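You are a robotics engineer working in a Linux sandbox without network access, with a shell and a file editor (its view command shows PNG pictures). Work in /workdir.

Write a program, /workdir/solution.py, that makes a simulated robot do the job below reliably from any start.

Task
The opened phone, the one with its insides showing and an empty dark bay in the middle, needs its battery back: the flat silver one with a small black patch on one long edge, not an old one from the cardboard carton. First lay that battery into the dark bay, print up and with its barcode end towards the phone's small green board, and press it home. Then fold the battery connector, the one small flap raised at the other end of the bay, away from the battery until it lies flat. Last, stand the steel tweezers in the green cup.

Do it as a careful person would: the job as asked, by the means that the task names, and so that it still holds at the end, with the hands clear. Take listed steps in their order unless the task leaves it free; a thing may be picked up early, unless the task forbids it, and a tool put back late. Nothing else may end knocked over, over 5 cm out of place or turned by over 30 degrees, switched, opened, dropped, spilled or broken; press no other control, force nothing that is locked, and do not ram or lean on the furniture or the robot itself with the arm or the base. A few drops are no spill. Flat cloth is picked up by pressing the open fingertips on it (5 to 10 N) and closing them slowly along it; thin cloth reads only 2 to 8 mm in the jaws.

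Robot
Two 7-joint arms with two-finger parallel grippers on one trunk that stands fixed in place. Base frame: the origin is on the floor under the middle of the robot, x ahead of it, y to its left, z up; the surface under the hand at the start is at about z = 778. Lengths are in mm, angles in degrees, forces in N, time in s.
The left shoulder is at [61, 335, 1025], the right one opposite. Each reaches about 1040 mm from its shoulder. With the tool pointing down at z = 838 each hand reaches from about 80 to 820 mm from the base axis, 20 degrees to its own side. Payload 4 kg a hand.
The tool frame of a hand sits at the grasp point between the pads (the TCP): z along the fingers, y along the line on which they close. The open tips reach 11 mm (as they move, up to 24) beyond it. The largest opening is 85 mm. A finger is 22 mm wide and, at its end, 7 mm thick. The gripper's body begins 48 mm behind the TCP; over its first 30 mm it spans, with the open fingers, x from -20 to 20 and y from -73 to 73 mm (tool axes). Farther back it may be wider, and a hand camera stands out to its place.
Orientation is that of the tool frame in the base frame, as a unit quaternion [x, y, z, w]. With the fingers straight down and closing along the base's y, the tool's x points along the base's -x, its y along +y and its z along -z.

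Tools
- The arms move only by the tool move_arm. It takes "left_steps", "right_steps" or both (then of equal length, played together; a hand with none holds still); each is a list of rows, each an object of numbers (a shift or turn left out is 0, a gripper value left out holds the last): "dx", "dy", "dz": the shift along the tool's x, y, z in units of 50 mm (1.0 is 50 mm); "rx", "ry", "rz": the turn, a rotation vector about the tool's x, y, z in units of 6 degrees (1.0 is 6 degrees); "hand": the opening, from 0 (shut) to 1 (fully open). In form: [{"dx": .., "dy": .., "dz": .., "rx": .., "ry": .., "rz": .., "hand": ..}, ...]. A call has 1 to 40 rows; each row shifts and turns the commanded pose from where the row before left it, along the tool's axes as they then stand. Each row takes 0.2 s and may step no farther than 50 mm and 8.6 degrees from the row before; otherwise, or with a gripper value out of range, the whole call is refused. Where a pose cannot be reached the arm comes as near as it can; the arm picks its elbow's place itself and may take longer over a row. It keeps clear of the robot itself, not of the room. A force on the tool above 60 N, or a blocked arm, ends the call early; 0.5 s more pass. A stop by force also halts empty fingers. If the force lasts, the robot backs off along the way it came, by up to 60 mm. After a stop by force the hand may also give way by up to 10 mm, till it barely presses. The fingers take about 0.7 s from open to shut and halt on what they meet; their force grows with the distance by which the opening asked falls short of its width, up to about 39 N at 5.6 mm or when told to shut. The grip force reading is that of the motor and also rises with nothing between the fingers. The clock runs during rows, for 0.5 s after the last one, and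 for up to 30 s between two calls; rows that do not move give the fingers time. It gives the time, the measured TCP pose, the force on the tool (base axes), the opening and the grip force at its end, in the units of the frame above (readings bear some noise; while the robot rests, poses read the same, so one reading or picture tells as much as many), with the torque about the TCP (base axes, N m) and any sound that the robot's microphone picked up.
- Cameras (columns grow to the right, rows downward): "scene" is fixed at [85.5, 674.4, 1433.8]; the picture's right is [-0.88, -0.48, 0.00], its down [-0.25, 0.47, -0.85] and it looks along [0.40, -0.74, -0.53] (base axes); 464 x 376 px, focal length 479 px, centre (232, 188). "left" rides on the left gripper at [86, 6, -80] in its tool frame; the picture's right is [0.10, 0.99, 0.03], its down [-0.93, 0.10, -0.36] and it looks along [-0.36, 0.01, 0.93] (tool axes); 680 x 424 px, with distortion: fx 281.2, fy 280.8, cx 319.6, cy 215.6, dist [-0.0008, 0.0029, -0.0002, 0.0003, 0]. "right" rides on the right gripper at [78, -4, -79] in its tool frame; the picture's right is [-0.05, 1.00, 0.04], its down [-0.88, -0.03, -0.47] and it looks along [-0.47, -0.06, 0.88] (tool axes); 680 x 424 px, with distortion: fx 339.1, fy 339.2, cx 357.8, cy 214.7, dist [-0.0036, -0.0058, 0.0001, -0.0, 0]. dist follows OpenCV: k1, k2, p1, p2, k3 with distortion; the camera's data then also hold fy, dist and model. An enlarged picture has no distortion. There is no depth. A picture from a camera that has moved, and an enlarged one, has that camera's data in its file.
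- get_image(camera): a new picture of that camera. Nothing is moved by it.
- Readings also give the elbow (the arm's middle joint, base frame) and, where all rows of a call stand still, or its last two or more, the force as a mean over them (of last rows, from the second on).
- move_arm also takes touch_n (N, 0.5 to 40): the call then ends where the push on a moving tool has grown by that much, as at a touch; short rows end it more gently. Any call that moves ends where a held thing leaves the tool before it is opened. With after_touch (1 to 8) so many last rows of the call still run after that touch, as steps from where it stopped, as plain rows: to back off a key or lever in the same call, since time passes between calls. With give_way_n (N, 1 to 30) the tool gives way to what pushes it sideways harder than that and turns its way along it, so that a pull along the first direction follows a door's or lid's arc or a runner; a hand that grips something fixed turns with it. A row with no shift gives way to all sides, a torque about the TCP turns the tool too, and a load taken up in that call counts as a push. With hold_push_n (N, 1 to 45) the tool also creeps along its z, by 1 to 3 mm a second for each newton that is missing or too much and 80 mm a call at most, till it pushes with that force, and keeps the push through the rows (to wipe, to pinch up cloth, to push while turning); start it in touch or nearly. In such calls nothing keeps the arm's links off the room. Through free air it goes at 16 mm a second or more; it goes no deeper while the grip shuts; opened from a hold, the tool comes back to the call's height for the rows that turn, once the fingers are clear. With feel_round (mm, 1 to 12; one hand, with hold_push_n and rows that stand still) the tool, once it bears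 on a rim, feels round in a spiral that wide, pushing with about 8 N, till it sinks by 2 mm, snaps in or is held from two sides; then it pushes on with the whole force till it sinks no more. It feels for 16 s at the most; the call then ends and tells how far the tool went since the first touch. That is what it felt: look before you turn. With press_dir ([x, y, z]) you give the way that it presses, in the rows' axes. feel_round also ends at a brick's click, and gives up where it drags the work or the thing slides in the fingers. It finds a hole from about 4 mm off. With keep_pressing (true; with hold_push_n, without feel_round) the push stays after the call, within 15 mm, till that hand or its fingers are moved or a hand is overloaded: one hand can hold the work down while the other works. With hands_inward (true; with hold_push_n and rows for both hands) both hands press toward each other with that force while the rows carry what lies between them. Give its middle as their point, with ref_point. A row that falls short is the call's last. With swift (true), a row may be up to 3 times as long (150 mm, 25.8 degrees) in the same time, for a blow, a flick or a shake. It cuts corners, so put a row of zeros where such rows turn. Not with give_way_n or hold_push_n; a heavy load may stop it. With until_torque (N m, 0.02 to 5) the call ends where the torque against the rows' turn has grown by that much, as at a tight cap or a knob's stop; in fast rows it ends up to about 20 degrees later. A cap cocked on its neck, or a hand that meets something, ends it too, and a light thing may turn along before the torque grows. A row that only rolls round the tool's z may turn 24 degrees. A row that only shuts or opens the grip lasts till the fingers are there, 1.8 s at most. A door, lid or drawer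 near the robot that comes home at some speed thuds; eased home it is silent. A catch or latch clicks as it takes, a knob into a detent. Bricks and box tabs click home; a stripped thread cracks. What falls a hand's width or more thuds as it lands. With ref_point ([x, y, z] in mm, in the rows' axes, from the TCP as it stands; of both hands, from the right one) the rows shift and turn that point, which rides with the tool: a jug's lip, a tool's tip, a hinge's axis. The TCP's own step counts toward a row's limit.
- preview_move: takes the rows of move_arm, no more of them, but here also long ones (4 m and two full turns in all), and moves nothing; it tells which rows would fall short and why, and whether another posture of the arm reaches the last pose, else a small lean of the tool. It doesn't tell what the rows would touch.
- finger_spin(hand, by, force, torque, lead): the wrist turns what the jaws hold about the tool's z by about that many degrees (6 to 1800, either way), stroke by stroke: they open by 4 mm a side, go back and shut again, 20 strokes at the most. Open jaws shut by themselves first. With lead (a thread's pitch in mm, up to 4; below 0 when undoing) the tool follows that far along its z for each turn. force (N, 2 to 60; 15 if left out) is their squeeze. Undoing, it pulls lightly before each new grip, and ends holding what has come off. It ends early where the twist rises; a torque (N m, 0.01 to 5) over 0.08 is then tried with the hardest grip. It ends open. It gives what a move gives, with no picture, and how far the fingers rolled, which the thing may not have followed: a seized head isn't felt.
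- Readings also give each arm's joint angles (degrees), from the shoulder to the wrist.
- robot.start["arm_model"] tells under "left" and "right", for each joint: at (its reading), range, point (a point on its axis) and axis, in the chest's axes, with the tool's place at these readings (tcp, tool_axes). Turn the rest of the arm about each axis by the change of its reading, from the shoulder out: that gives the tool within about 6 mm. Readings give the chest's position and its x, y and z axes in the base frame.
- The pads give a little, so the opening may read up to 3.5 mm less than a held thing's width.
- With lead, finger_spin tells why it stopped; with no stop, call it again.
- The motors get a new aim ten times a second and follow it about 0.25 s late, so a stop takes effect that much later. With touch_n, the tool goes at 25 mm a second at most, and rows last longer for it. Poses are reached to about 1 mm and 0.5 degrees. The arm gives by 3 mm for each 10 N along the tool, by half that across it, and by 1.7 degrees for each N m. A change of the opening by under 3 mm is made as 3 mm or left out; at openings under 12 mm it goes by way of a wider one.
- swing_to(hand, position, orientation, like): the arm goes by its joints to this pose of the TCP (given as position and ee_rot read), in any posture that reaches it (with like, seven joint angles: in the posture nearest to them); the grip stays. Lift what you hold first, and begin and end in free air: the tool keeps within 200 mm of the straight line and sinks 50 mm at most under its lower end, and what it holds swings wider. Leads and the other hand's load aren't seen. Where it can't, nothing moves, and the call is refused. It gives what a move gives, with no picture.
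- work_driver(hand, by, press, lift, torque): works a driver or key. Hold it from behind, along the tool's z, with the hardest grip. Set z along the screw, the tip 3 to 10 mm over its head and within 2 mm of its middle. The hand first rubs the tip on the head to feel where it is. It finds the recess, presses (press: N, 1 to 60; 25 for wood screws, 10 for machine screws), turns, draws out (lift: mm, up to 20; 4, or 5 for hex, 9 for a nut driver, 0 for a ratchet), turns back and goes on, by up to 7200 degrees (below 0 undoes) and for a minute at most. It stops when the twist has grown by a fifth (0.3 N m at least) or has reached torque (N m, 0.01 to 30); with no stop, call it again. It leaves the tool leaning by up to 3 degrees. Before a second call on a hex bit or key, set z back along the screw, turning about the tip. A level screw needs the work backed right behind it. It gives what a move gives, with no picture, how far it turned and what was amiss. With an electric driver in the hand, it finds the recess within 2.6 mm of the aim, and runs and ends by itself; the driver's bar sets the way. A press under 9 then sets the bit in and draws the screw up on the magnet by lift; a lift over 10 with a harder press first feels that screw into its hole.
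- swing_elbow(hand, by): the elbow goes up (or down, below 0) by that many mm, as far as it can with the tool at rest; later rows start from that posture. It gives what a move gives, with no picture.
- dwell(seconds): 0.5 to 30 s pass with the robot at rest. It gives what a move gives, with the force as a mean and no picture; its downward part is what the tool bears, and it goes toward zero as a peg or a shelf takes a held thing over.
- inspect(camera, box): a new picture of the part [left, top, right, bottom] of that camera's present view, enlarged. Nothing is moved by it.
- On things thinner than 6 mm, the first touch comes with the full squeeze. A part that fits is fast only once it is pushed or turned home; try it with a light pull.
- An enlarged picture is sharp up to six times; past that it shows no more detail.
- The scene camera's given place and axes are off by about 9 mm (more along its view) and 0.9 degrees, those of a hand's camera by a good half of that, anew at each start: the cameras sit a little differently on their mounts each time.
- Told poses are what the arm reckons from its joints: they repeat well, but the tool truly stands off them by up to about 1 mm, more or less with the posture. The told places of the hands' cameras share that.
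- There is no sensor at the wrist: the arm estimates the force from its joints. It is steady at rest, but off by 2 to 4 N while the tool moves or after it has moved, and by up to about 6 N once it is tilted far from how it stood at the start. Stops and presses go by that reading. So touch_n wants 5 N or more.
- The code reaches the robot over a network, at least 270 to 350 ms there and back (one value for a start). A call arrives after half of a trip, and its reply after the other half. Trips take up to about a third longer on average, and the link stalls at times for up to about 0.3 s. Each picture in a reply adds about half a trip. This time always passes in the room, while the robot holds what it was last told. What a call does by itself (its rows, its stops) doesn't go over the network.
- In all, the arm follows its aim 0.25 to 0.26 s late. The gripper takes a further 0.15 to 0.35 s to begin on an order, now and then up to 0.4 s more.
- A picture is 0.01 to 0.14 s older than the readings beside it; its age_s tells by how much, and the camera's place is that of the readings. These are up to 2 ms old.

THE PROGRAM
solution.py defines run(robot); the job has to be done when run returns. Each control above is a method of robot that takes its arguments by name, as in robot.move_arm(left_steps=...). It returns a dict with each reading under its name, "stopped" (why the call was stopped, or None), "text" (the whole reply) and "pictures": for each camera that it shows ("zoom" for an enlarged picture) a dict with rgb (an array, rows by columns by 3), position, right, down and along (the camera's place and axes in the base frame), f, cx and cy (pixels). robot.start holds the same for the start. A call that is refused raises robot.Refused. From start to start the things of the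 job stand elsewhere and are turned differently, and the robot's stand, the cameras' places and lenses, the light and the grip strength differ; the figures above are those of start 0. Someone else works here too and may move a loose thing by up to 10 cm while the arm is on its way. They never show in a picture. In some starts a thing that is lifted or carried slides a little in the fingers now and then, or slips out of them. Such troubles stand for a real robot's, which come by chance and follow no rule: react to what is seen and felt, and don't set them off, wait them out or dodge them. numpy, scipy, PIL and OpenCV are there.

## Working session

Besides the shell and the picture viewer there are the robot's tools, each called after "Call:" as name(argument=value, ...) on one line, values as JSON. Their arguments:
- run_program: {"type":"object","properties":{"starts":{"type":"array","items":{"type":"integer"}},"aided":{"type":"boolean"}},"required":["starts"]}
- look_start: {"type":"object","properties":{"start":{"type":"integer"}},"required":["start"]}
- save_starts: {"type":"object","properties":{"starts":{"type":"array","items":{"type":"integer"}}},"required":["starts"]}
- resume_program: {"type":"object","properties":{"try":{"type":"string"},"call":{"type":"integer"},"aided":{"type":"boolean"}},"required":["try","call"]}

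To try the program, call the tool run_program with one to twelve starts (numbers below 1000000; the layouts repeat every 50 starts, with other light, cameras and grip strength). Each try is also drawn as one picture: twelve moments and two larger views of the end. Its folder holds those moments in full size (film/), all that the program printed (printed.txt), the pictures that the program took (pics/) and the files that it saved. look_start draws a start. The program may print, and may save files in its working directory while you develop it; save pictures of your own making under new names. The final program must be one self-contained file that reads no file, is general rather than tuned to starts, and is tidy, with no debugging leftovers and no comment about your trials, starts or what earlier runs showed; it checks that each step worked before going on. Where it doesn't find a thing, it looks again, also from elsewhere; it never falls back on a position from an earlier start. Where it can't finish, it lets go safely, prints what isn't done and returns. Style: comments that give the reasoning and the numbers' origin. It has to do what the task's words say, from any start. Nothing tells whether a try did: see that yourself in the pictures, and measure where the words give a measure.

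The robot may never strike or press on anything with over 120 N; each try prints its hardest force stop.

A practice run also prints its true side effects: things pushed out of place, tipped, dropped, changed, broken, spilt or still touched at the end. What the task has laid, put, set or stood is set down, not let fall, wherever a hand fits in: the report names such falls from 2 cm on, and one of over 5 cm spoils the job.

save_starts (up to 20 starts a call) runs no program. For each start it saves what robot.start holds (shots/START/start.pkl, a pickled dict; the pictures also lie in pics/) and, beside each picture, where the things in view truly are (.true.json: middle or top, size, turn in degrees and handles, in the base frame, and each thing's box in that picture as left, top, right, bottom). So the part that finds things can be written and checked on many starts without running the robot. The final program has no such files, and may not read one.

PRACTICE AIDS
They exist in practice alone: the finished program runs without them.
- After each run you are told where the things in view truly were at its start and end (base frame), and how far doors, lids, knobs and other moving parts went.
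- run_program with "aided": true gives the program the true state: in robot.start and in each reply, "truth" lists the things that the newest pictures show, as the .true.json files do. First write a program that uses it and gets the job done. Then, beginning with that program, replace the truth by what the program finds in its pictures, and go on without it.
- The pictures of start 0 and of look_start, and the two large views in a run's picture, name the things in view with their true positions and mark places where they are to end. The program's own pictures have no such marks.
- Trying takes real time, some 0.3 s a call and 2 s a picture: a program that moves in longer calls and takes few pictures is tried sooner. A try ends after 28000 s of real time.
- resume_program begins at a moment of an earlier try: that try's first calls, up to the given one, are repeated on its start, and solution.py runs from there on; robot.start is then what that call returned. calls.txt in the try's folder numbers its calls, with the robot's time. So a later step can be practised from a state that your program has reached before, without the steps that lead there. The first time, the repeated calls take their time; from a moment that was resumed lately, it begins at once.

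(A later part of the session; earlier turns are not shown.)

View /workdir/v/m_right0.png

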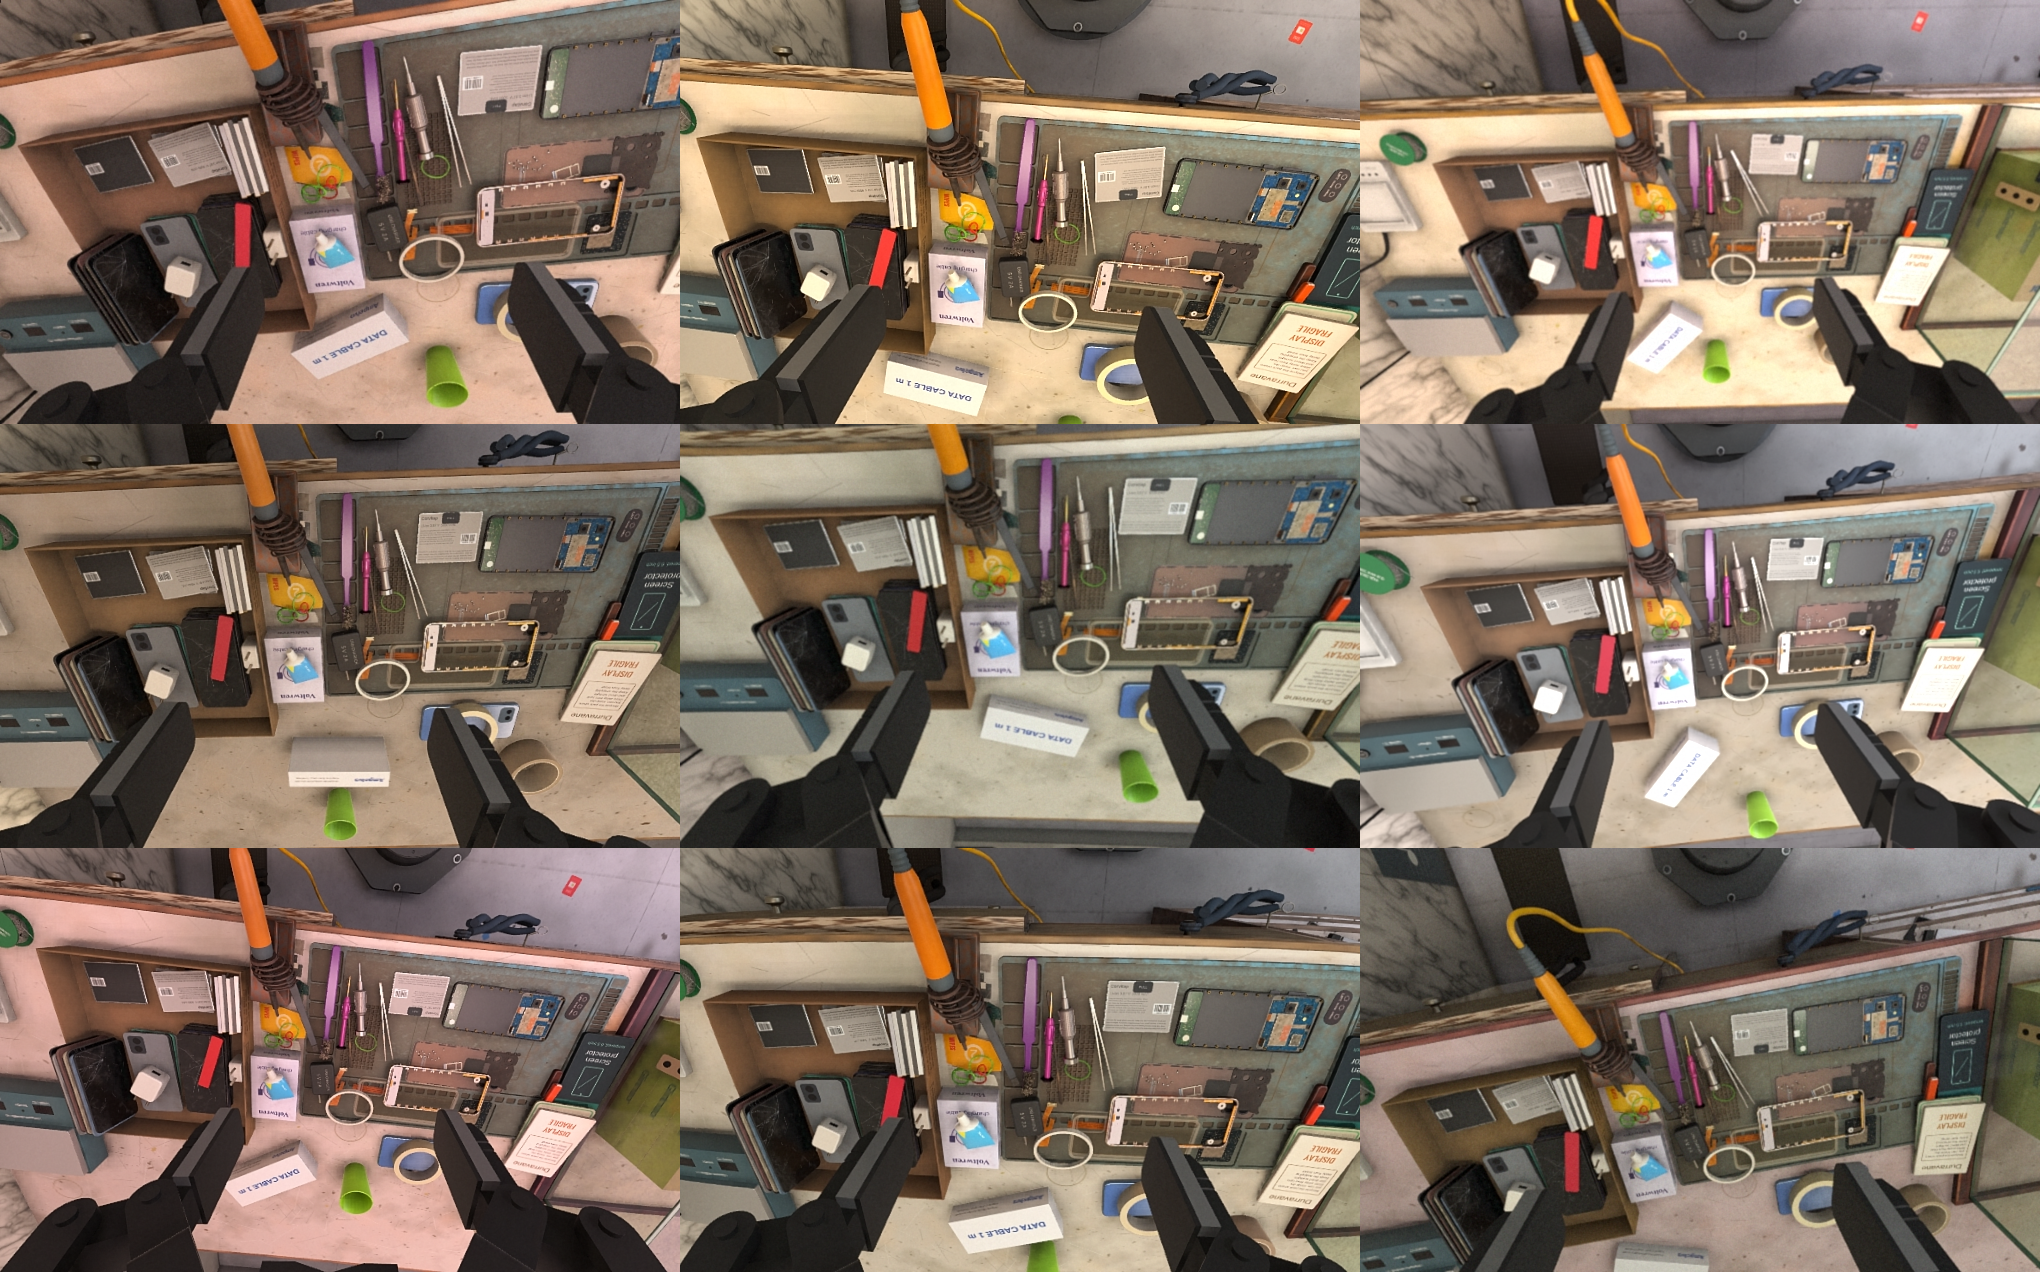

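```bash
cd /workdir; python3 -c "
import json,glob,collections
c=collections.Counter()
ex={}
for f in glob.glob('shots/*/pics/*.true.json'):
    j=json.load(open(f))
    for k in j: c['KEY '+k]+=1
    for t in j['things']: c[t['name']]+=1; ex[t['name']]=t
for k,v in c.items(): print(k,v,ex.get(k,{}).get('size'))
"
python3 - <<'E'
import pickle,numpy as np
from scipy.spatial.transform import Rotation as R
np.set_printoptions(precision=2,suppress=True)
for s in range(20):
    d=pickle.load(open(f'/workdir/shots/{s}/start.pkl','rb'))
    o=[]
    for h in('left','right'):
        Rm=R.from_quat(d[h+'_ee_rot']).as_matrix();p=d['pictures'][h]
        o.append(f"{Rm.T@(p['position']-d[h+'_position'])} {Rm.T@p['along']} c={p['cx']},{p['cy']}")
    print(s,*o,d['pictures']['scene']['position'])
E
```

```text
KEY time_s 60 None
KEY things 60 None
opened phone 60 [161.0, 72.0, 6.0]
battery connector 54 None
steel tweezers 60 [131.0, 7.0, 10.0]
green cup 60 [60.0, 58.0, 70.0]
taped camera module 60 [44.0, 46.0, 7.0]
lens sticker strip 51 [22.0, 60.0, 0.0]
carded battery 42 [100.0, 150.0, 4.0]
green display box 72 [96.0, 206.0, 40.0]
blue sticker 57 [28.0, 28.0, 0.0]
soldering iron 54 [233.0, 24.0, 24.0]
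screen protector pack 15 [66.0, 175.0, 8.0]
wooden-handled pry stick 6 [83.0, 13.0, 8.0]
flux pen 6 [72.0, 12.0, 8.0]
pry card 15 [42.0, 21.0, 1.0]
main board 9 [54.0, 66.0, 3.0]
phone volume key 9 None
display connector 9 None
phone power key 6 None
old battery 18 [78.0, 50.0, 6.0]
grey precision screwdriver 42 [100.0, 16.0, 16.0]
pink precision screwdriver 42 [110.0, 10.0, 10.0]
grey screwdriver swivel cap 30 None
cleaning toothbrush 42 [172.0, 16.0, 13.0]
steel tweezers leg 15 None
flat black brush 36 [127.0, 12.0, 4.0]
soldering iron stand 21 [71.0, 118.0, 80.0]
scrap circuit board 21 [25.0, 21.0, 1.0]
charging port board 6 [17.0, 30.0, 2.0]
metal spudger 6 [153.0, 6.0, 2.0]
pink screwdriver swivel cap 15 None
glue tube 6 [69.0, 39.0, 23.0]
shield cover 6 [18.0, 21.0, 1.0]
protector sleeve 3 [85.0, 141.0, 3.0]
padded display pack 3 [85.0, 150.0, 7.0]
display box 3 [102.0, 194.0, 12.0]
0 [ 84.8   5.  -79.6] [-0.36  0.01  0.93] c=319.6,215.6 [ 76.08  -3.9  -79.5 ] [-0.47 -0.05  0.88] c=357.8,214.7 [  85.5  674.4 1433.8]
1 [ 74.8   -3.55 -75.09] [-0.4  -0.03  0.92] c=319.6,220.0 [ 79.35   0.6  -76.96] [-0.41 -0.05  0.91] c=324.9,212.0 [1298.6 -189.9 1399.1]
2 [ 81.66  -0.94 -79.14] [-0.47  0.04  0.88] c=342.3,217.3 [ 79.29   3.52 -71.6 ] [-0.45 -0.03  0.89] c=353.2,217.1 [1095.4  300.8 1595. ]
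3 [ 78.98   5.37 -74.81] [-0.44  0.02  0.9 ] c=345.0,209.1 [ 79.3   0.8 -77.3] [-0.43  0.01  0.9 ] c=330.9,208.0 [1070.4  223.9 1719.5]
4 [ 81.1   0.5 -78.1] [-0.5  -0.    0.87] c=338.3,212.7 [ 83.89   4.73 -81.59] [-0.49 -0.06  0.87] c=342.9,199.3 [1114.7  242.1 1522.8]
5 [ 79.85  -3.2  -76.74] [-0.46  0.04  0.89] c=328.5,213.2 [ 82.35  -5.27 -81.28] [-0.42  0.04  0.91] c=340.3,211.6 [1479.  -563.6 1578. ]
6 [ 80.04   5.14 -79.27] [-0.48  0.06  0.88] c=336.6,214.9 [ 79.1  -2.1 -77.4] [-0.4  -0.03  0.92] c=337.1,199.3 [ 715.   485.8 1573.9]
7 [ 81.1   4.9 -79.1] [-0.49 -0.01  0.87] c=331.9,213.7 [ 80.5   0.  -77.4] [-0.44 -0.02  0.9 ] c=340.2,202.8 [1241.1  166.2 1530.5]
8 [ 85.94  -5.76 -80.26] [-0.38  0.06  0.92] c=335.1,217.4 [ 76.31   2.59 -78.61] [-0.37  0.03  0.93] c=352.7,207.2 [1106.7 -142.  1691.9]
9 [ 83.3  -0.4 -80.3] [-0.45 -0.04  0.89] c=328.4,210.4 [ 78.41   2.64 -76.1 ] [-0.36  0.05  0.93] c=337.8,214.6 [1141.7   53.4 1671.9]
10 [ 82.05  -2.6  -74.16] [-0.44 -0.06  0.89] c=337.8,206.1 [ 79.76  -0.76 -79.84] [-0.45 -0.04  0.89] c=326.9,215.0 [1028.  -318.4 1522.2]
11 [ 83.6   3.1 -77.6] [-0.44  0.02  0.9 ] c=332.5,200.7 [ 76.1    1.25 -81.2 ] [-0.49 -0.06  0.87] c=332.8,212.9 [1394.6 -322.4 1806.7]
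12 [ 79.4  -1.1 -75.9] [-0.41 -0.01  0.91] c=350.0,220.0 [ 82.9  -2.1 -77.9] [-0.37 -0.02  0.93] c=345.3,200.7 [ 904.  465. 1723.]
13 [ 80.34  -0.12 -78.66] [-0.42  0.02  0.91] c=356.4,203.5 [ 81.7  -1.9 -79.1] [-0.46 -0.    0.89] c=334.1,209.7 [1093.3   75.4 1570.6]
14 [ 74.1    0.25 -75.1 ] [-0.44 -0.02  0.9 ] c=332.2,205.6 [ 76.7    0.55 -75.9 ] [-0.5  -0.03  0.87] c=334.3,212.6 [1005.7 -316.9 1664.4]
15 [ 81.2  -3.5 -75.5] [-0.44 -0.05  0.9 ] c=336.8,215.5 [ 79.79   7.06 -76.  ] [-0.49  0.05  0.87] c=348.4,213.6 [1087.7  128.5 1571.3]
16 [ 81.45   0.84 -76.34] [-0.44 -0.03  0.9 ] c=351.5,205.2 [ 78.4   5.3 -78.5] [-0.41  0.02  0.91] c=345.1,211.3 [1091.9  108.7 1700.8]
17 [ 77.1  -5.1 -78.9] [-0.42 -0.01  0.91] c=360.4,216.9 [ 81.61  -2.54 -76.1 ] [-0.4  -0.    0.91] c=338.8,199.3 [1126.8   90.5 1625.1]
18 [ 73.5  -6.6 -74.6] [-0.44 -0.02  0.9 ] c=339.6,212.4 [ 78.   6. -75.] [-0.36 -0.07  0.93] c=345.7,218.1 [1175.7 -212.5 1538.3]
19 [ 83.23  -4.93 -79.36] [-0.35  0.04  0.93] c=331.5,208.9 [ 82.7    2.03 -77.7 ] [-0.36 -0.05  0.93] c=340.0,209.8 [1100.2   46.  1567.1]
```

Call:
look_start(start=3)

```text
time: 0.0
left_position: [459.0, 292.6, 1091.2]
left_ee_rot: [-0.002, 1.0, -0.001, 0.0]
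left_contact_force: [0.0, 0.0, 0.0]
left_moment: [0.0, 0.0, 0.0]
left_finger_gap: 85.3
left_finger_force: 0.1
left_joint angles: [-43.3, 35.9, -88.6, 82.8, 36.0, 94.9, 138.4]
left_elbow: [228.2, 503.9, 1369.0]
right_position: [436.8, -143.0, 1116.1]
right_ee_rot: [0.0, 1.0, 0.0, 0.0]
right_contact_force: [0.0, 0.0, 0.0]
right_moment: [0.0, 0.0, 0.0]
right_finger_gap: 85.3
right_finger_force: 0.1
right_joint angles: [0.7, 18.2, -37.1, 75.6, 10.9, 89.8, 143.6]
right_elbow: [187.9, -334.8, 1425.9]
chest position: [0.0, -0.1, 1025.0]
chest axes: [[1.0, 0.0003, 0.0], [-0.0003, 1.0, 0.0], [0.0, 0.0, 1.0]]
pictures: runs/002_start3/pics/000_scene.png, runs/002_start3/pics/000_right.png, runs/002_start3/pics/000_left.png
```

View /workdir/runs/002_start3/pics/000_scene.png

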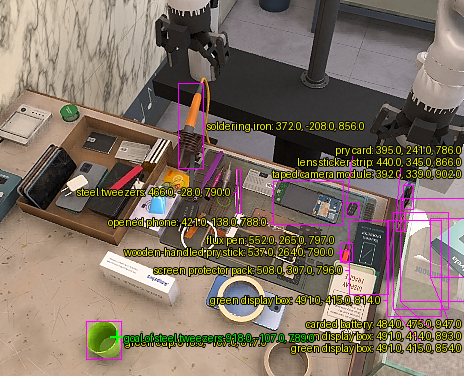

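```bash
cd /workdir; mkdir -p dev; cat > solution.py <<'E'
import numpy as np, pickle
from scipy.spatial.transform import Rotation as Rot
DOWN=np.diag([-1.,1,-1])
def Rz(a): return Rot.from_euler('z',a,degrees=True).as_matrix()
def Ry(a): return Rot.from_euler('y',a,degrees=True).as_matrix()
class Arm:
    def __init__(s,robot,h):
        s.r=robot;s.h=h;s.take(robot.start)
    def take(s,rep):
        s.rep=rep;s.p=np.array(rep[s.h+'_position']);s.R=Rot.from_quat(rep[s.h+'_ee_rot']).as_matrix()
    def go(s,p,R=None,hand=None,step=40,**kw):
        R=s.R if R is None else R
        p=np.array(p,float)
        rv=Rot.from_matrix(s.R.T@R).as_rotvec(degrees=True)
        n=int(max(1,np.ceil(np.linalg.norm(p-s.p)/step),np.ceil(np.linalg.norm(rv)/8)))
        rows=[];Rc=s.R
        for i in range(n):
            d=Rc.T@(p-s.p)/n/50;r=rv/n/6
            row=dict(dx=d[0],dy=d[1],dz=d[2],rx=r[0],ry=r[1],rz=r[2])
            if hand is not None: row['hand']=hand
            rows.append({k:float(v) for k,v in row.items()});Rc=Rc@Rot.from_rotvec(rv/n,degrees=True).as_matrix()
        s.take(s.r.move_arm(**{s.h+'_steps':rows},**kw))
        print('go',p,'->',s.p,s.rep[s.h+'_ee_rot'],s.rep['stopped'],s.rep[s.h+'_contact_force'],list(s.rep['pictures']))
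        return s.rep
def run(robot):
    T={t['name']:t for t in robot.start['truth']['things']} if isinstance(robot.start['truth'],dict) else {t['name']:t for t in robot.start['truth']}
    print(list(T))
    a=Arm(robot,'right');log=[]
    ph=np.array(T['opened phone']['centre'])
    def zoom(pic,P,w):
        d=np.array(P)-pic['position'];z=d@pic['along']
        u=pic['cx']+pic['f']*(d@pic['right'])/z;v=pic['cy']+pic['f']*(d@pic['down'])/z
        hw=pic['f']*w/2/z
        r=robot.inspect(camera='right',box=[int(u-hw),int(max(0,v-hw*.7)),int(u+hw),int(v+hw*.7)]);log.append(r)
        print(r['text']);print(list(r),{k:(v if k!='rgb' else v.shape) for k,v in r['pictures']['zoom'].items()})
    r=a.go(ph+[40,-60,90],DOWN);log.append(r);print(r['text']);print(r['truth'])
    r=robot.get_image(camera='right');log.append(r);print(r['text'])
    pic=r['pictures']['right']
    zoom(pic,ph,190);zoom(pic,ph+[0,-125,0],120);zoom(pic,T['battery connector']['centre'],60)
    tw=np.array(T['steel tweezers']['centre'])
    r=a.go(tw+[20,0,90],DOWN);log.append(r)
    r=robot.get_image(camera='right');log.append(r);pic=r['pictures']['right'];print(r['truth'])
    zoom(pic,tw,200)
    cn=np.array(T['battery connector']['centre'])
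    r=a.go(cn+[0,-10,40],Rz(90)@DOWN);log.append(r);print(r['text'])
    r=robot.get_image(camera='right');log.append(r);pic=r['pictures']['right'];print(r['truth'])
    zoom(pic,cn,60)
    pickle.dump(log,open('log.pkl','wb'))
E
```

```text
(no output)
```

Call:
run_program(starts=[0], aided=true)

```text
start 0: the program crashed; ended at 4 s after 3 calls; force stops 0; side effects: none; picture: runs/003_start0/film.png
truly, at the start (base frame, mm): opened phone middle [419.0, 134.0, 784.0], turned -87.0 degrees; battery connector middle [440.0, 156.0, 792.0], turned to 96.0 degrees (shut 0.0, open 100.0); steel tweezers middle [470.0, -31.0, 786.0], turned 18.0 degrees; green cup middle [833.0, -25.0, 813.0], turned -143.0 degrees; soldering iron middle [380.0, -213.0, 852.0], turned -168.0 degrees; taped camera module middle [383.0, 334.0, 898.0], turned 5.0 degrees; cleaning toothbrush middle [460.0, -119.0, 790.0], turned 4.0 degrees; flat black brush middle [484.0, -154.0, 792.0], turned 26.0 degrees; grey precision screwdriver middle [439.0, -77.0, 790.0], turned -165.0 degrees; pink precision screwdriver middle [466.0, -93.0, 788.0], turned -175.0 degrees; grey screwdriver swivel cap middle [491.0, -63.0, 790.0], turned to 0.0 degrees (shut 0.0, open 360.0); scrap circuit board middle [442.0, -166.0, 782.0], turned -85.0 degrees; blue sticker middle [335.0, 333.0, 868.0], turned 5.0 degrees; pink screwdriver swivel cap middle [523.0, -88.0, 789.0], turned to 0.1 degrees (shut 0.0, open 360.0); old battery middle [474.0, -247.0, 807.0], turned 5.0 degrees; metal spudger middle [487.0, -83.0, 782.0], turned -166.0 degrees
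truly, at the end (base frame, mm): opened phone middle [419.0, 134.0, 784.0], turned -87.0 degrees; battery connector middle [440.0, 156.0, 792.0], turned to 96.0 degrees (shut 0.0, open 100.0); steel tweezers middle [470.0, -31.0, 786.0], turned 18.0 degrees; green cup middle [833.0, -25.0, 813.0], turned -143.0 degrees; silicone repair mat middle [506.0, 75.0, 781.0], turned -85.0 degrees; sim tray middle [521.0, 99.0, 784.0], turned -70.0 degrees; phone back cover middle [522.0, 110.0, 783.0], turned -86.0 degrees; phone battery middle [419.0, 7.0, 783.0], turned -87.0 degrees; display connector middle [409.0, 160.0, 786.0], turned to -0.0 degrees (shut 0.0, open 100.0); phone middle frame middle [564.0, 81.0, 795.0], turned -86.0 degrees; phone power key middle [380.0, 151.0, 785.0], slid to -0.0 (shut 0.0, open 1.0); board cover middle [513.0, 156.0, 784.0], turned -86.0 degrees; steel tweezers leg middle [472.0, -37.0, 786.0], turned to -0.0 degrees (shut 0.0, open 5.0); main board middle [416.0, 183.0, 785.0], turned -85.0 degrees; phone volume key middle [379.0, 177.0, 785.0], slid to -0.0 (shut 0.0, open 1.0); rubber band middle [509.0, -51.0, 782.0], turned -85.0 degrees
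truly, parts that move: battery connector turns from 0 (shut) to 100 (open) degrees: 96 at the start, 96 to 96 on the way, 96 at the end; grey screwdriver swivel cap turns from 0 (shut) to 360 (open) degrees: 0 at the start, 0 to 0 on the way, 0 at the end; pink screwdriver swivel cap turns from 0 (shut) to 360 (open) degrees: 0.1 at the start, 0.1 to 0.1 on the way, 0.1 at the end; display connector turns from 0 (shut) to 100 (open) degrees: -0 at the start, -0 to -0 on the way, -0 at the end; phone power key slides from 0 (shut) to 1 (open) mm: -0 at the start, -0 to -0 on the way, -0 at the end; steel tweezers leg turns from 0 (shut) to 5 (open) degrees: -0 at the start, -0 to -0 on the way, -0 at the end; phone volume key slides from 0 (shut) to 1 (open) mm: -0 at the start, -0 to -0 on the way, -0 at the end
t_top_z': [778.0, 784.0]}, {'name': 'sim tray', 'centre': [521.0, 99.0, 784.0], 'size': [29.0, 15.0, 1.0], 'yaw': -70.0, 'tilt': 2, 'foot_top_z': [783.0, 785.0]}, {'name': 'phone back cover', 'centre': [522.0, 110.0, 783.0], 'size': [166.0, 77.0, 1.0], 'yaw': -86.0, 'tilt': 178, 'foot_top_z': [781.0, 785.0]}, {'name': 'phone battery', 'centre': [419.0, 7.0, 783.0], 'size': [79.0, 62.0, 4.0], 'yaw': -87.0, 'tilt': 0, 'foot_top_z': [781.0, 785.0]}, {'name': 'display connector', 'centre': [409.0, 160.0, 786.0], 'handles': [[409.0, 162.0, 786.0]], 'moves': 'turns', 'axis': [1.0, 0.06, 0.0], 'pivot': [410.0, 154.0, 786.0], 'now': -0.0, 'shut_open': [0.0, 100.0]}, {'name': 'phone middle frame', 'centre': [564.0, 81.0, 795.0], 'size': [166.0, 78.0, 7.0], 'yaw': -86.0, 'tilt': 5, 'foot_top_z': [785.0, 806.0]}, {'name': 'phone power key', 'centre': [380.0, 151.0, 785.0], 'moves': 'slides', 'axis': [1.0, 0.06, 0.0], 'now': -0.0, 'shut_open': [0.0, 1.0]}, {'name': 'board cover',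 'centre': [513.0, 156.0, 784.0], 'size': [82.0, 68.0, 2.0], 'yaw': -86.0, 'tilt': 2, 'foot_top_z': [782.0, 786.0]}, {'name': 'steel tweezers leg', 'centre': [472.0, -37.0, 786.0], 'moves': 'turns', 'axis': [0.03, 0.01, 1.0], 'pivot': [423.0, -51.0, 787.0], 'now': -0.0, 'shut_open': [0.0, 5.0]}, {'name': 'main board', 'centre': [416.0, 183.0, 785.0], 'size': [54.0, 66.0, 3.0], 'yaw': -85.0, 'tilt': 0, 'foot_top_z': [784.0, 787.0]}, {'name': 'phone volume key', 'centre': [379.0, 177.0, 785.0], 'moves': 'slides', 'axis': [1.0, 0.06, 0.0], 'now': -0.0, 'shut_open': [0.0, 1.0]}, {'name': 'rubber band', 'centre': [509.0, -51.0, 782.0], 'size': [33.0, 29.0, 2.0], 'yaw': -85.0, 'tilt': 0, 'foot_top_z': [781.0, 783.0]}]
taken
Traceback (most recent call last):
  File "solution.py", line 39, in run
    zoom(pic,ph,190);zoom(pic,ph+[0,-125,0],120);zoom(pic,T['battery connector']['centre'],60)
    ~~~~^^^^^^^^^^^^
  File "solution.py", line 34, in zoom
    r=robot.inspect(camera='right',box=[int(u-hw),int(max(0,v-hw*.7)),int(u+hw),int(v+hw*.7)]);log.append(r)
Refused: 704 is not a number from 0 to 680
```

```bash
cd /workdir; sed -i "s/box=\[int(u-hw),int(max(0,v-hw\*.7)),int(u+hw),int(v+hw\*.7)\]/box=[int(max(0,u-hw)),int(max(0,v-hw*.7)),int(min(680,u+hw)),int(min(424,v+hw*.7))]/; s/;print(r\['truth'\])//" solution.py; head -c 2500 runs/003_start0/printed.txt; ls -R runs/003_start0; cat runs/003_start0/calls.txt | cut -c1-300
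```

```text
['opened phone', 'battery connector', 'steel tweezers', 'green cup', 'soldering iron', 'taped camera module', 'cleaning toothbrush', 'flat black brush', 'grey precision screwdriver', 'pink precision screwdriver', 'grey screwdriver swivel cap', 'scrap circuit board', 'blue sticker', 'pink screwdriver swivel cap', 'old battery', 'metal spudger']
go [459.  74. 874.] -> [459.4  73.4 875. ] [0.0, 1.0, 0.0, 0.0] None [0.6, 0.7, 0.8] []
time: 3.0
left_position: [368.9, 274.1, 1162.0]
left_ee_rot: [0.0, 1.0, 0.0, 0.0]
left_contact_force: [1.5, -0.8, 0.6]
left_moment: [0.1, 0.23, -0.03]
left_finger_gap: 85.1
left_finger_force: 0.1
left_joint angles: [11.4, 0.1, 1.4, 85.2, 0.0, 94.7, 170.0]
left_elbow: [62.1, 334.9, 1445.8]
right_position: [459.4, 73.4, 875.0]
right_ee_rot: [0.0, 1.0, 0.0, 0.0]
right_contact_force: [0.6, 0.7, 0.8]
right_moment: [-0.09, 0.23, 0.0]
right_finger_gap: 85.1
right_finger_force: 0.0
right_joint angles: [32.4, 46.2, -24.8, 73.5, 19.6, 64.5, 121.1]
right_elbow: [318.0, -173.1, 1318.1]
right joints allow a turn about the tool's z of: [350.0, -70.0]
chest position: [-0.1, -0.2, 1024.8]
chest axes: [[1.0, 0.0, 0.0], [0.0, 1.0, 0.0], [0.0, 0.0, 1.0]]
[{'name': 'opened phone', 'centre': [419.0, 134.0, 784.0], 'size': [161.0, 72.0, 6.0], 'yaw': -87.0, 'tilt': 0, 'foot_top_z': [781.0, 787.0]}, {'name': 'battery connector', 'centre': [440.0, 156.0, 792.0], 'handles': [[440.0, 155.0, 794.0]], 'moves': 'turns', 'axis': [1.0, 0.06, 0.0], 'pivot': [440.0, 156.0, 786.0], 'now': 96.0, 'shut_open': [0.0, 100.0]}, {'name': 'steel tweezers', 'centre': [470.0, -31.0, 786.0], 'size': [131.0, 7.0, 10.0], 'yaw': 18.0, 'tilt': 2, 'foot_top_z': [779.0, 792.0]}, {'name': 'green cup', 'centre': [833.0, -25.0, 813.0], 'size': [60.0, 58.0, 70.0], 'yaw': -143.0, 'tilt':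 0, 'foot_top_z': [778.0, 849.0]}, {'name': 'silicone repair mat', 'centre': [506.0, 75.0, 781.0], 'size': [450.0, 300.0, 6.0], 'yaw': -85.0, 'tilt': 0, 'foot_top_z': [778.0, 784.0]}, {'name': 'sim tray', 'centre': [521.0, 99.0, 784.0], 'size': [29.0, 15.0, 1.0], 'yaw': -70.0, 'tilt': 2, 'foot_top_z': [783.0, 785.0]}, {'name': 'phone back cover', 'centre': [522.0, 110.0, 783.0], 'size': [166.0, 77.0, 1.0], 'yaw': -86.0, 'tilt': 178, 'foot_top_z': [781.0, 785.0]}, {'name': 'phone battery', 'centre': [419.0, 7.0, 783.0], 'size': [79.0, 62.0, 4.0], 'yaw': -87.0, 'tilt': 0, 'foot_top_z': [781.0, 785.0]}, {'name': 'display connector', 'centre': [409.0, 160.0, 786.0], 'handles': [[409.0, 162.0, 786.0]], 'movesruns/003_start0:
calls.txt
film
film.png
pics
printed.txt
solution.py

runs/003_start0/film:
00_0s.png
01_0s.png
02_0s.png
03_0s.png
04_0s.png
05_0s.png
06_4s.png
07_4s.png
08_4s.png
09_4s.png
10_4s.png
11_4s.png

runs/003_start0/pics:
000_left.json
000_left.png
000_right.json
000_right.png
000_scene.json
000_scene.png
002_right.json
002_right.png
1 3.0 s move_arm
2 3.4 s get_image
```

Call:
run_program(starts=[0], aided=true)

```text
start 0: the program ran to its end; ended at 14 s after 11 calls; force stops 0; side effects: none; picture: runs/004_start0/film.png
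truly, at the start (base frame, mm): opened phone middle [419.0, 134.0, 784.0], turned -87.0 degrees; battery connector middle [440.0, 156.0, 792.0], turned to 96.0 degrees (shut 0.0, open 100.0); steel tweezers middle [470.0, -31.0, 786.0], turned 18.0 degrees; green cup middle [833.0, -25.0, 813.0], turned -143.0 degrees; soldering iron middle [380.0, -213.0, 852.0], turned -168.0 degrees; taped camera module middle [383.0, 334.0, 898.0], turned 5.0 degrees; cleaning toothbrush middle [460.0, -119.0, 790.0], turned 4.0 degrees; flat black brush middle [484.0, -154.0, 792.0], turned 26.0 degrees; grey precision screwdriver middle [439.0, -77.0, 790.0], turned -165.0 degrees; pink precision screwdriver middle [466.0, -93.0, 788.0], turned -175.0 degrees; grey screwdriver swivel cap middle [491.0, -63.0, 790.0], turned to 0.0 degrees (shut 0.0, open 360.0); scrap circuit board middle [442.0, -166.0, 782.0], turned -85.0 degrees; blue sticker middle [335.0, 333.0, 868.0], turned 5.0 degrees; pink screwdriver swivel cap middle [523.0, -88.0, 789.0], turned to 0.1 degrees (shut 0.0, open 360.0); old battery middle [474.0, -247.0, 807.0], turned 5.0 degrees; metal spudger middle [487.0, -83.0, 782.0], turned -166.0 degrees
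truly, at the end (base frame, mm): opened phone middle [419.0, 134.0, 784.0], turned -87.0 degrees; battery connector middle [440.0, 156.0, 792.0], turned to 96.0 degrees (shut 0.0, open 100.0); steel tweezers middle [470.0, -31.0, 786.0], turned 18.0 degrees; green cup middle [833.0, -25.0, 813.0], turned -143.0 degrees; display connector middle [409.0, 160.0, 786.0], turned to -0.0 degrees (shut 0.0, open 100.0); main board middle [416.0, 183.0, 785.0], turned -85.0 degrees; phone power key middle [380.0, 151.0, 785.0], slid to -0.0 (shut 0.0, open 1.0); phone volume key middle [379.0, 177.0, 785.0], slid to -0.0 (shut 0.0, open 1.0); board cover middle [513.0, 156.0, 784.0], turned -86.0 degrees; tiny screw middle [494.0, 74.0, 783.0], turned -3.0 degrees; phone back cover middle [522.0, 110.0, 783.0], turned -86.0 degrees; sim tray middle [521.0, 99.0, 784.0], turned -70.0 degrees; silicone repair mat middle [506.0, 75.0, 781.0], turned -85.0 degrees; tiny screw middle [510.0, 72.0, 784.0], turned -56.0 degrees; tiny screw middle [505.0, 63.0, 784.0], turned -116.0 degrees; tiny screw middle [502.0, 59.0, 784.0], turned -127.0 degrees
truly, parts that move: battery connector turns from 0 (shut) to 100 (open) degrees: 96 at the start, 96 to 96 on the way, 96 at the end; grey screwdriver swivel cap turns from 0 (shut) to 360 (open) degrees: 0 at the start, 0 to 0 on the way, 0 at the end; pink screwdriver swivel cap turns from 0 (shut) to 360 (open) degrees: 0.1 at the start, 0.1 to 0.1 on the way, 0.1 at the end; display connector turns from 0 (shut) to 100 (open) degrees: -0 at the start, -0 to -0 on the way, -0 at the end; phone power key slides from 0 (shut) to 1 (open) mm: -0 at the start, -0 to -0 on the way, -0 at the end; steel tweezers leg turns from 0 (shut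) to 5 (open) degrees: -0 at the start, -0 to -0 on the way, -0 at the end; phone volume key slides from 0 (shut) to 1 (open) mm: -0 at the start, -0 to -0 on the way, -0 at the end
y([383.7,  69.1, 954. ]), 'right': array([ 0.0506,  0.9981, -0.0367]), 'down': array([ 0.8822, -0.0274,  0.4701]), 'along': array([ 0.4682, -0.0561, -0.8818]), 'f': 849.4, 'cx': 602.7, 'cy': 450.1, 'age_s': 0.045, 'rgb': (423, 680, 3)}
4.84 times; it has an f, cx and cy of its own
['stopped', 'text', '4.84 times; it has an f, cx and cy of its own', 'truth', 'pictures'] {'position': array([383.7,  69.1, 954. ]), 'right': array([ 0.0506,  0.9981, -0.0367]), 'down': array([ 0.8822, -0.0274,  0.4702]), 'along': array([ 0.4683, -0.0561, -0.8818]), 'f': 1641.2, 'cx': -613.1, 'cy': 504.1, 'age_s': 0.05, 'rgb': (423, 680, 3)}
go [490. -31. 876.] -> [489.3 -29.5 875.4] [0.0, 1.0, 0.0, 0.001] None [1.2, 1.1, 0.7] []
1.55 times; it has an f, cx and cy of its own
['stopped', 'text', '1.55 times; it has an f, cx and cy of its own', 'truth', 'pictures'] {'position': array([413.2, -32.9, 954.8]), 'right': array([ 0.0493,  0.9981, -0.0358]), 'down': array([ 0.8811, -0.0266,  0.4721]), 'along': array([ 0.4703, -0.0549, -0.8808]), 'f': 527.3, 'cx': 307.3, 'cy': 302.8, 'age_s': 0.023, 'rgb': (423, 680, 3)}
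go [440. 146. 832.] -> [442.7 136.9 833.1] [-0.679, 0.734, 0.001, 0.0] None [-0.1, -0.5, 0.7] []
time: 12.9
left_position: [368.9, 274.1, 1161.9]
left_ee_rot: [0.0, 1.0, 0.0, 0.0]
left_contact_force: [0.1, 0.1, -0.8]
left_moment: [0.02, 0.09, -0.05]
left_finger_gap: 85.1
left_finger_force: 0.0
left_joint angles: [11.4, 0.1, 1.4, 85.2, 0.0, 94.7, 170.0]
left_elbow: [62.1, 334.9, 1445.8]
right_position: [442.7, 136.9, 833.1]
right_ee_rot: [-0.679, 0.734, 0.001, 0.0]
right_contact_force: [-0.1, -0.5, 0.7]
right_moment: [0.1, -0.13, -0.07]
right_finger_gap: 85.1
right_finger_force: 0.0
right_joint angles: [24.2, 84.2, -100.0, 65.7, 88.7, 101.4, 175.0]
right_elbow: [446.9, -169.9, 1074.1]
right hand out of reach, approached as far as the arm can: row 12 (row 12: joint 7 at its end (1 is at the shoulder); short by 10.0 mm and 4.0 degrees)
right joints allow a turn about the tool's z of: [350.0, 0.0]
chest position: [-0.1, -0.2, 1024.8]
chest axes: [[1.0, 0.0, 0.0], [0.0, 1.0, 0.0], [0.0, 0.0, 1.0]]
4.45 times; it has an f, cx and cy of its own
['stopped', 'text', '4.45 times; it has an f, cx and cy of its own', 'truth', 'pictures'] {'position': array([440.8,  60.8, 912.6]), 'right': array([-0.9913,  0.1264, -0.0349]), 'down': array([0.095 , 0.8757, 0.4735]), 'along': array([ 0.0904,  0.4661, -0.8801]), 'f': 1510.4, 'cx': 171.7, 'cy': -50.4, 'age_s': 0.048, 'rgb': (423, 680, 3)}
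```

```bash
cd /workdir; ls runs/004_start0/pics; cat > dev/mont.py <<'E'
import sys,cv2,numpy as np
def mont(files,out,cols=2,size=(680,424)):
    ims=[]
    for f in files:
        im=cv2.imread(f) if isinstance(f,str) else f
        s=min(size[0]/im.shape[1],size[1]/im.shape[0])
        im=cv2.resize(im,None,fx=s,fy=s,interpolation=cv2.INTER_AREA)
        c=np.zeros((size[1],size[0],3),np.uint8);c[:im.shape[0],:im.shape[1]]=im[:size[1],:size[0]]
        if isinstance(f,str): cv2.putText(c,f[-36:],(2,12),0,.4,(0,255,255),1)
        ims.append(c)
    while len(ims)%cols: ims.append(np.zeros_like(ims[0]))
    cv2.imwrite(out,np.vstack([np.hstack(ims[i:i+cols]) for i in range(0,len(ims),cols)]))
if __name__=='__main__':
    mont(sys.argv[3:],sys.argv[1],int(sys.argv[2]))
E
python3 dev/mont.py v/a.png 2 runs/004_start0/pics/0{02_r,03,04,05,08,11}*.png
```

```text
000_left.json
000_left.png
000_right.json
000_right.png
000_scene.json
000_scene.png
002_right.json
002_right.png
003_zoom.json
003_zoom.png
004_zoom.json
004_zoom.png
005_zoom.json
005_zoom.png
008_right.json
008_right.png
009_zoom.json
009_zoom.png
012_right.json
012_right.png
013_zoom.json
013_zoom.png[ WARN:0@0.049] global loadsave.cpp:275 findDecoder imread_('runs/004_start0/pics/011*.png'): can't open/read file: check file path/integrity
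Traceback (most recent call last):
  File "/workdir/dev/mont.py", line 14, in <module>
    mont(sys.argv[3:],sys.argv[1],int(sys.argv[2]))
    ~~~~^^^^^^^^^^^^^^^^^^^^^^^^^^^^^^^^^^^^^^^^^^^
  File "/workdir/dev/mont.py", line 6, in mont
    s=min(size[0]/im.shape[1],size[1]/im.shape[0])
                  ^^^^^^^^
AttributeError: 'NoneType' object has no attribute 'shape'
```

View /workdir/v/a.png

```text
The path /workdir/v/a.png does not exist. Please provide a valid path.
```

```bash
cd /workdir; python3 dev/mont.py v/a.png 2 runs/004_start0/pics/0{02,03,04,05,09,13}*.png
```

```text
(no output)
```

View /workdir/v/a.png

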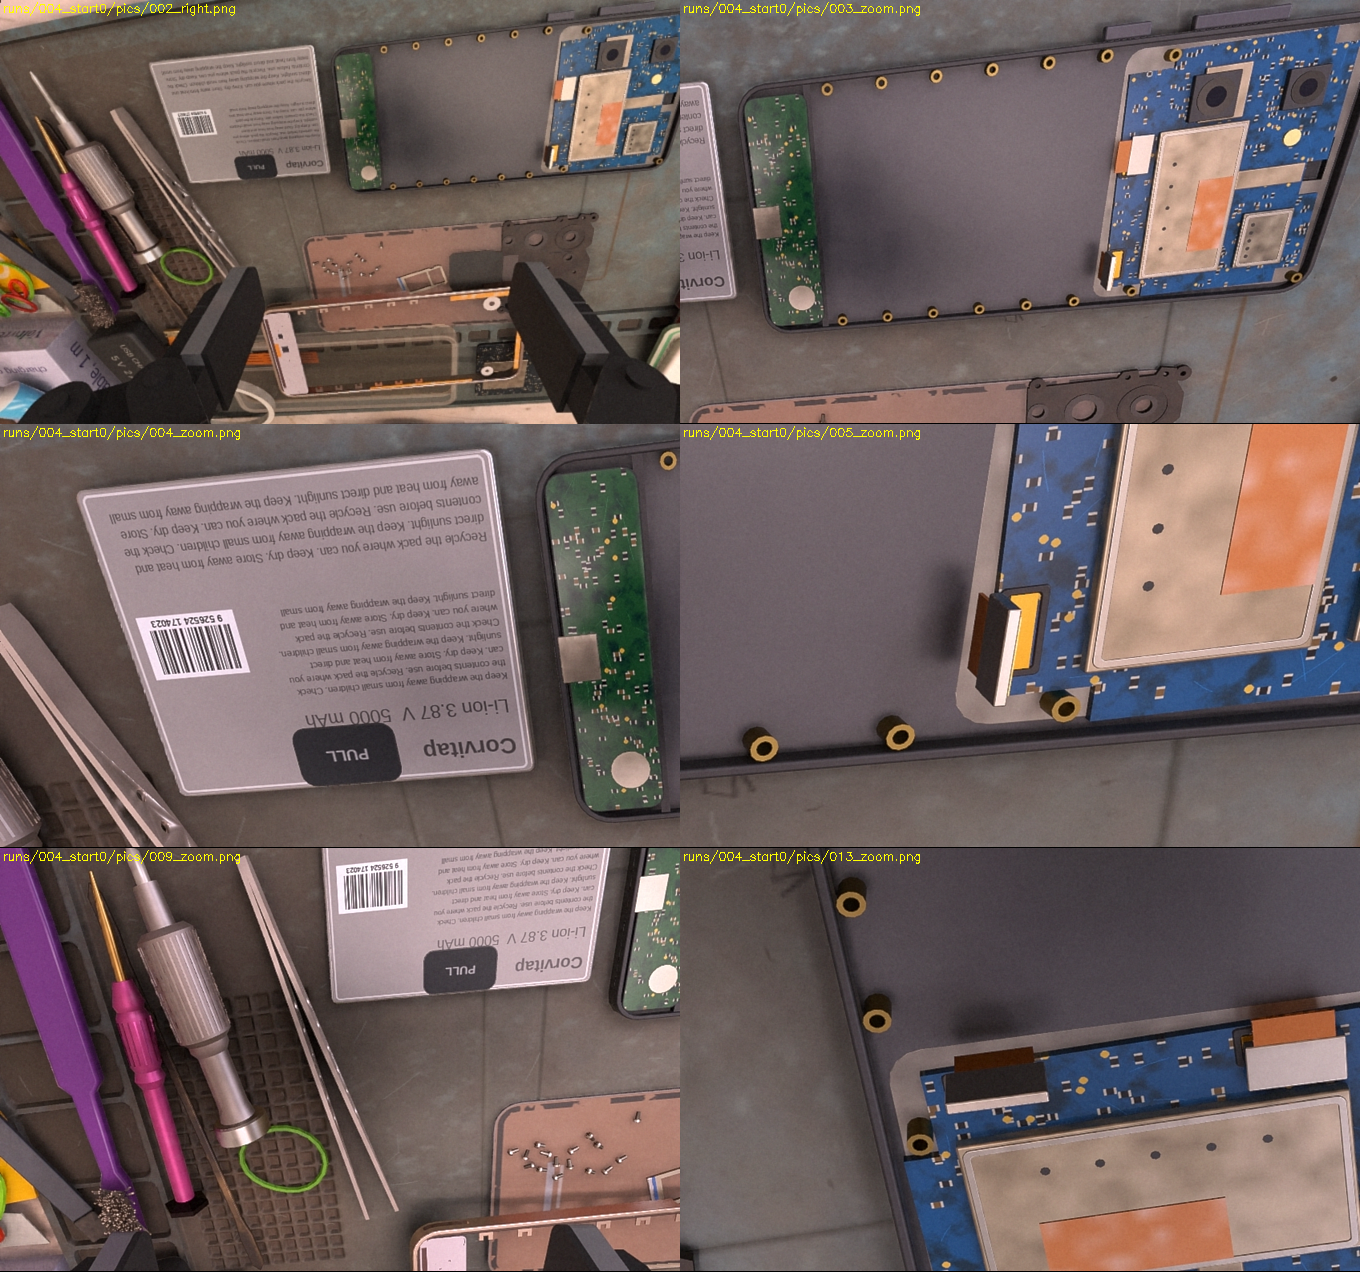

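```bash
cd /workdir
cat > dev/base.py <<'E'
import numpy as np, pickle
from scipy.spatial.transform import Rotation as Rot
np.set_printoptions(precision=2,suppress=True)
DOWN=np.diag([-1.,1,-1])
def Rz(a): return Rot.from_euler('z',a,degrees=True).as_matrix()
def Ry(a): return Rot.from_euler('y',a,degrees=True).as_matrix()
LOG=open('log.txt','w')
def P(*a): print(*a,file=LOG,flush=True)
class Arm:
    def __init__(s,robot,h):
        s.r=robot;s.h=h;s.take(robot.start if h+'_position' in robot.start else robot.dwell(seconds=.5));s.cp=s.p.copy();s.cR=s.R.copy()
    def take(s,rep):
        s.rep=rep;s.p=np.array(rep[s.h+'_position']);s.R=Rot.from_quat(rep[s.h+'_ee_rot']).as_matrix()
    def go(s,p,R=None,hand=None,step=40,still=0,**kw):
        R=s.cR if R is None else R
        p=np.array(p,float)
        rv=Rot.from_matrix(s.cR.T@R).as_rotvec(degrees=True)
        n=int(max(1,np.ceil(np.linalg.norm(p-s.cp)/step),np.ceil(np.linalg.norm(rv)/8)))
        rows=[];Rc=s.cR
        for i in range(n):
            d=Rc.T@(p-s.cp)/n/50;r=rv/n/6
            row=dict(dx=d[0],dy=d[1],dz=d[2],rx=r[0],ry=r[1],rz=r[2])
            if hand is not None: row['hand']=hand
            rows.append({k:float(v) for k,v in row.items()});Rc=Rc@Rot.from_rotvec(rv/n,degrees=True).as_matrix()
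        rows+=[{'dx':0.}]*still
        s.take(s.r.move_arm(**{s.h+'_steps':rows},**kw))
        s.cp=p;s.cR=R
        s.say('go %s'%p)
        return s.rep
    def say(s,t):
        r=s.rep
        extra=[l for l in r['text'].split('\n') if not l.startswith(('left_','right_','time','chest','right joints','left joints'))]
        P(t,'t',r['time'],'at',s.p,'err',s.p-s.cp,Rot.from_matrix(s.R@s.cR.T).as_rotvec(degrees=True),'F',r[s.h+'_contact_force'],'gap',r[s.h+'_finger_gap'],r[s.h+'_finger_force'],r['stopped'] or '',*extra)
def truth(r):
    return {t['name']:t for t in r['truth']}
def zoom(robot,a,mount,Pt,w):
    pos=a.p+a.R@mount[0];ax=a.R@mount[1];f,cx,cy=mount[2]
    d=ax.T@(np.array(Pt)-pos);u=cx+f*d[0]/d[2];v=cy+f*d[1]/d[2]
    hw=min(340,f*w/2/d[2]);hh=hw*424/680
    u=np.clip(u,hw,680-hw);v=np.clip(v,hh,424-hh)
    r=robot.inspect(camera=a.h,box=[int(u-hw),int(v-hh),int(u+hw),int(v+hh)])
    r['tcp']=a.p.copy();r['R']=a.R.copy();r['joints']=a.rep[a.h+'_joint angles']
    return r
def mount_of(robot,a):
    pic=robot.get_image(camera=a.h)['pictures'][a.h]
    return a.R.T@(pic['position']-a.p),a.R.T@np.array([pic['right'],pic['down'],pic['along']]).T,(pic['f'],pic['cx'],pic['cy'])
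E
cat > dev/e1.py <<'E'
def run(robot):
    T=truth(robot.start)
    a=Arm(robot,'right');log=[];m=mount_of(robot,a)
    ph=np.array(T['opened phone']['centre']);yaw=T['opened phone']['yaw']+90
    bay=ph+Rz(yaw)@[0,-20,0]
    for dy,h,y in((-100,100,0),(0,170,0),(0,90,0),(0,90,-90),(0,90,-180),(0,90,-270),(0,90,-180),(0,50,-90),(-105,90,-90)):
        a.go(bay+[0,dy,h],Rz(y)@DOWN,still=1);P(a.rep['right_joint angles'])
        log.append(zoom(robot,a,m,bay,190))
        if dy: log.append(zoom(robot,a,m,bay+Rz(yaw)@[0,-107,0],170))
    pickle.dump(log,open('log.pkl','wb'))
    c=a.cp.copy()
    for d in([0,0,0],[0,0,0],[.3,0,0],[.6,0,0],[.9,0,0],[1.2,0,0],[1.5,0,0],[1.2,0,0],[.9,0,0],[.6,0,0],[0,0,0],[0,.5,0],[0,1,0],[0,1.5,0],[0,1,0],[0,0,0],[0,0,-1],[0,0,-2],[0,0,0]):
        a.go(c+d)
    a.take(robot.dwell(seconds=2));a.say('dwell')
    bat=np.array(truth(log[-1])['phone battery']['centre']);P('bat',truth(log[-1])['phone battery'])
    for g in(85,72,40,0):
        a.go(bat+[0,0,32],Rz(yaw-90)@DOWN,hand=g/85,still=5)
        a.go(bat+[0,0,2],step=1.5,touch_n=6)
        a.take(robot.dwell(seconds=1));a.say('dwell')
        a.cp=a.p.copy()
        a.go(a.cp,still=2)
        a.go(a.cp+[0,0,-2],still=2)
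        a.go(a.cp+[0,0,-2],still=2)
        a.go(a.cp+[0,0,4],still=2)
        a.go(a.cp+[0,0,2],still=2)
        a.go(a.cp+[0,0,2],still=2)
        a.go(a.cp+[0,0,15],still=2)
E
cat dev/base.py dev/e1.py > solution.py
```

```text
(no output)
```

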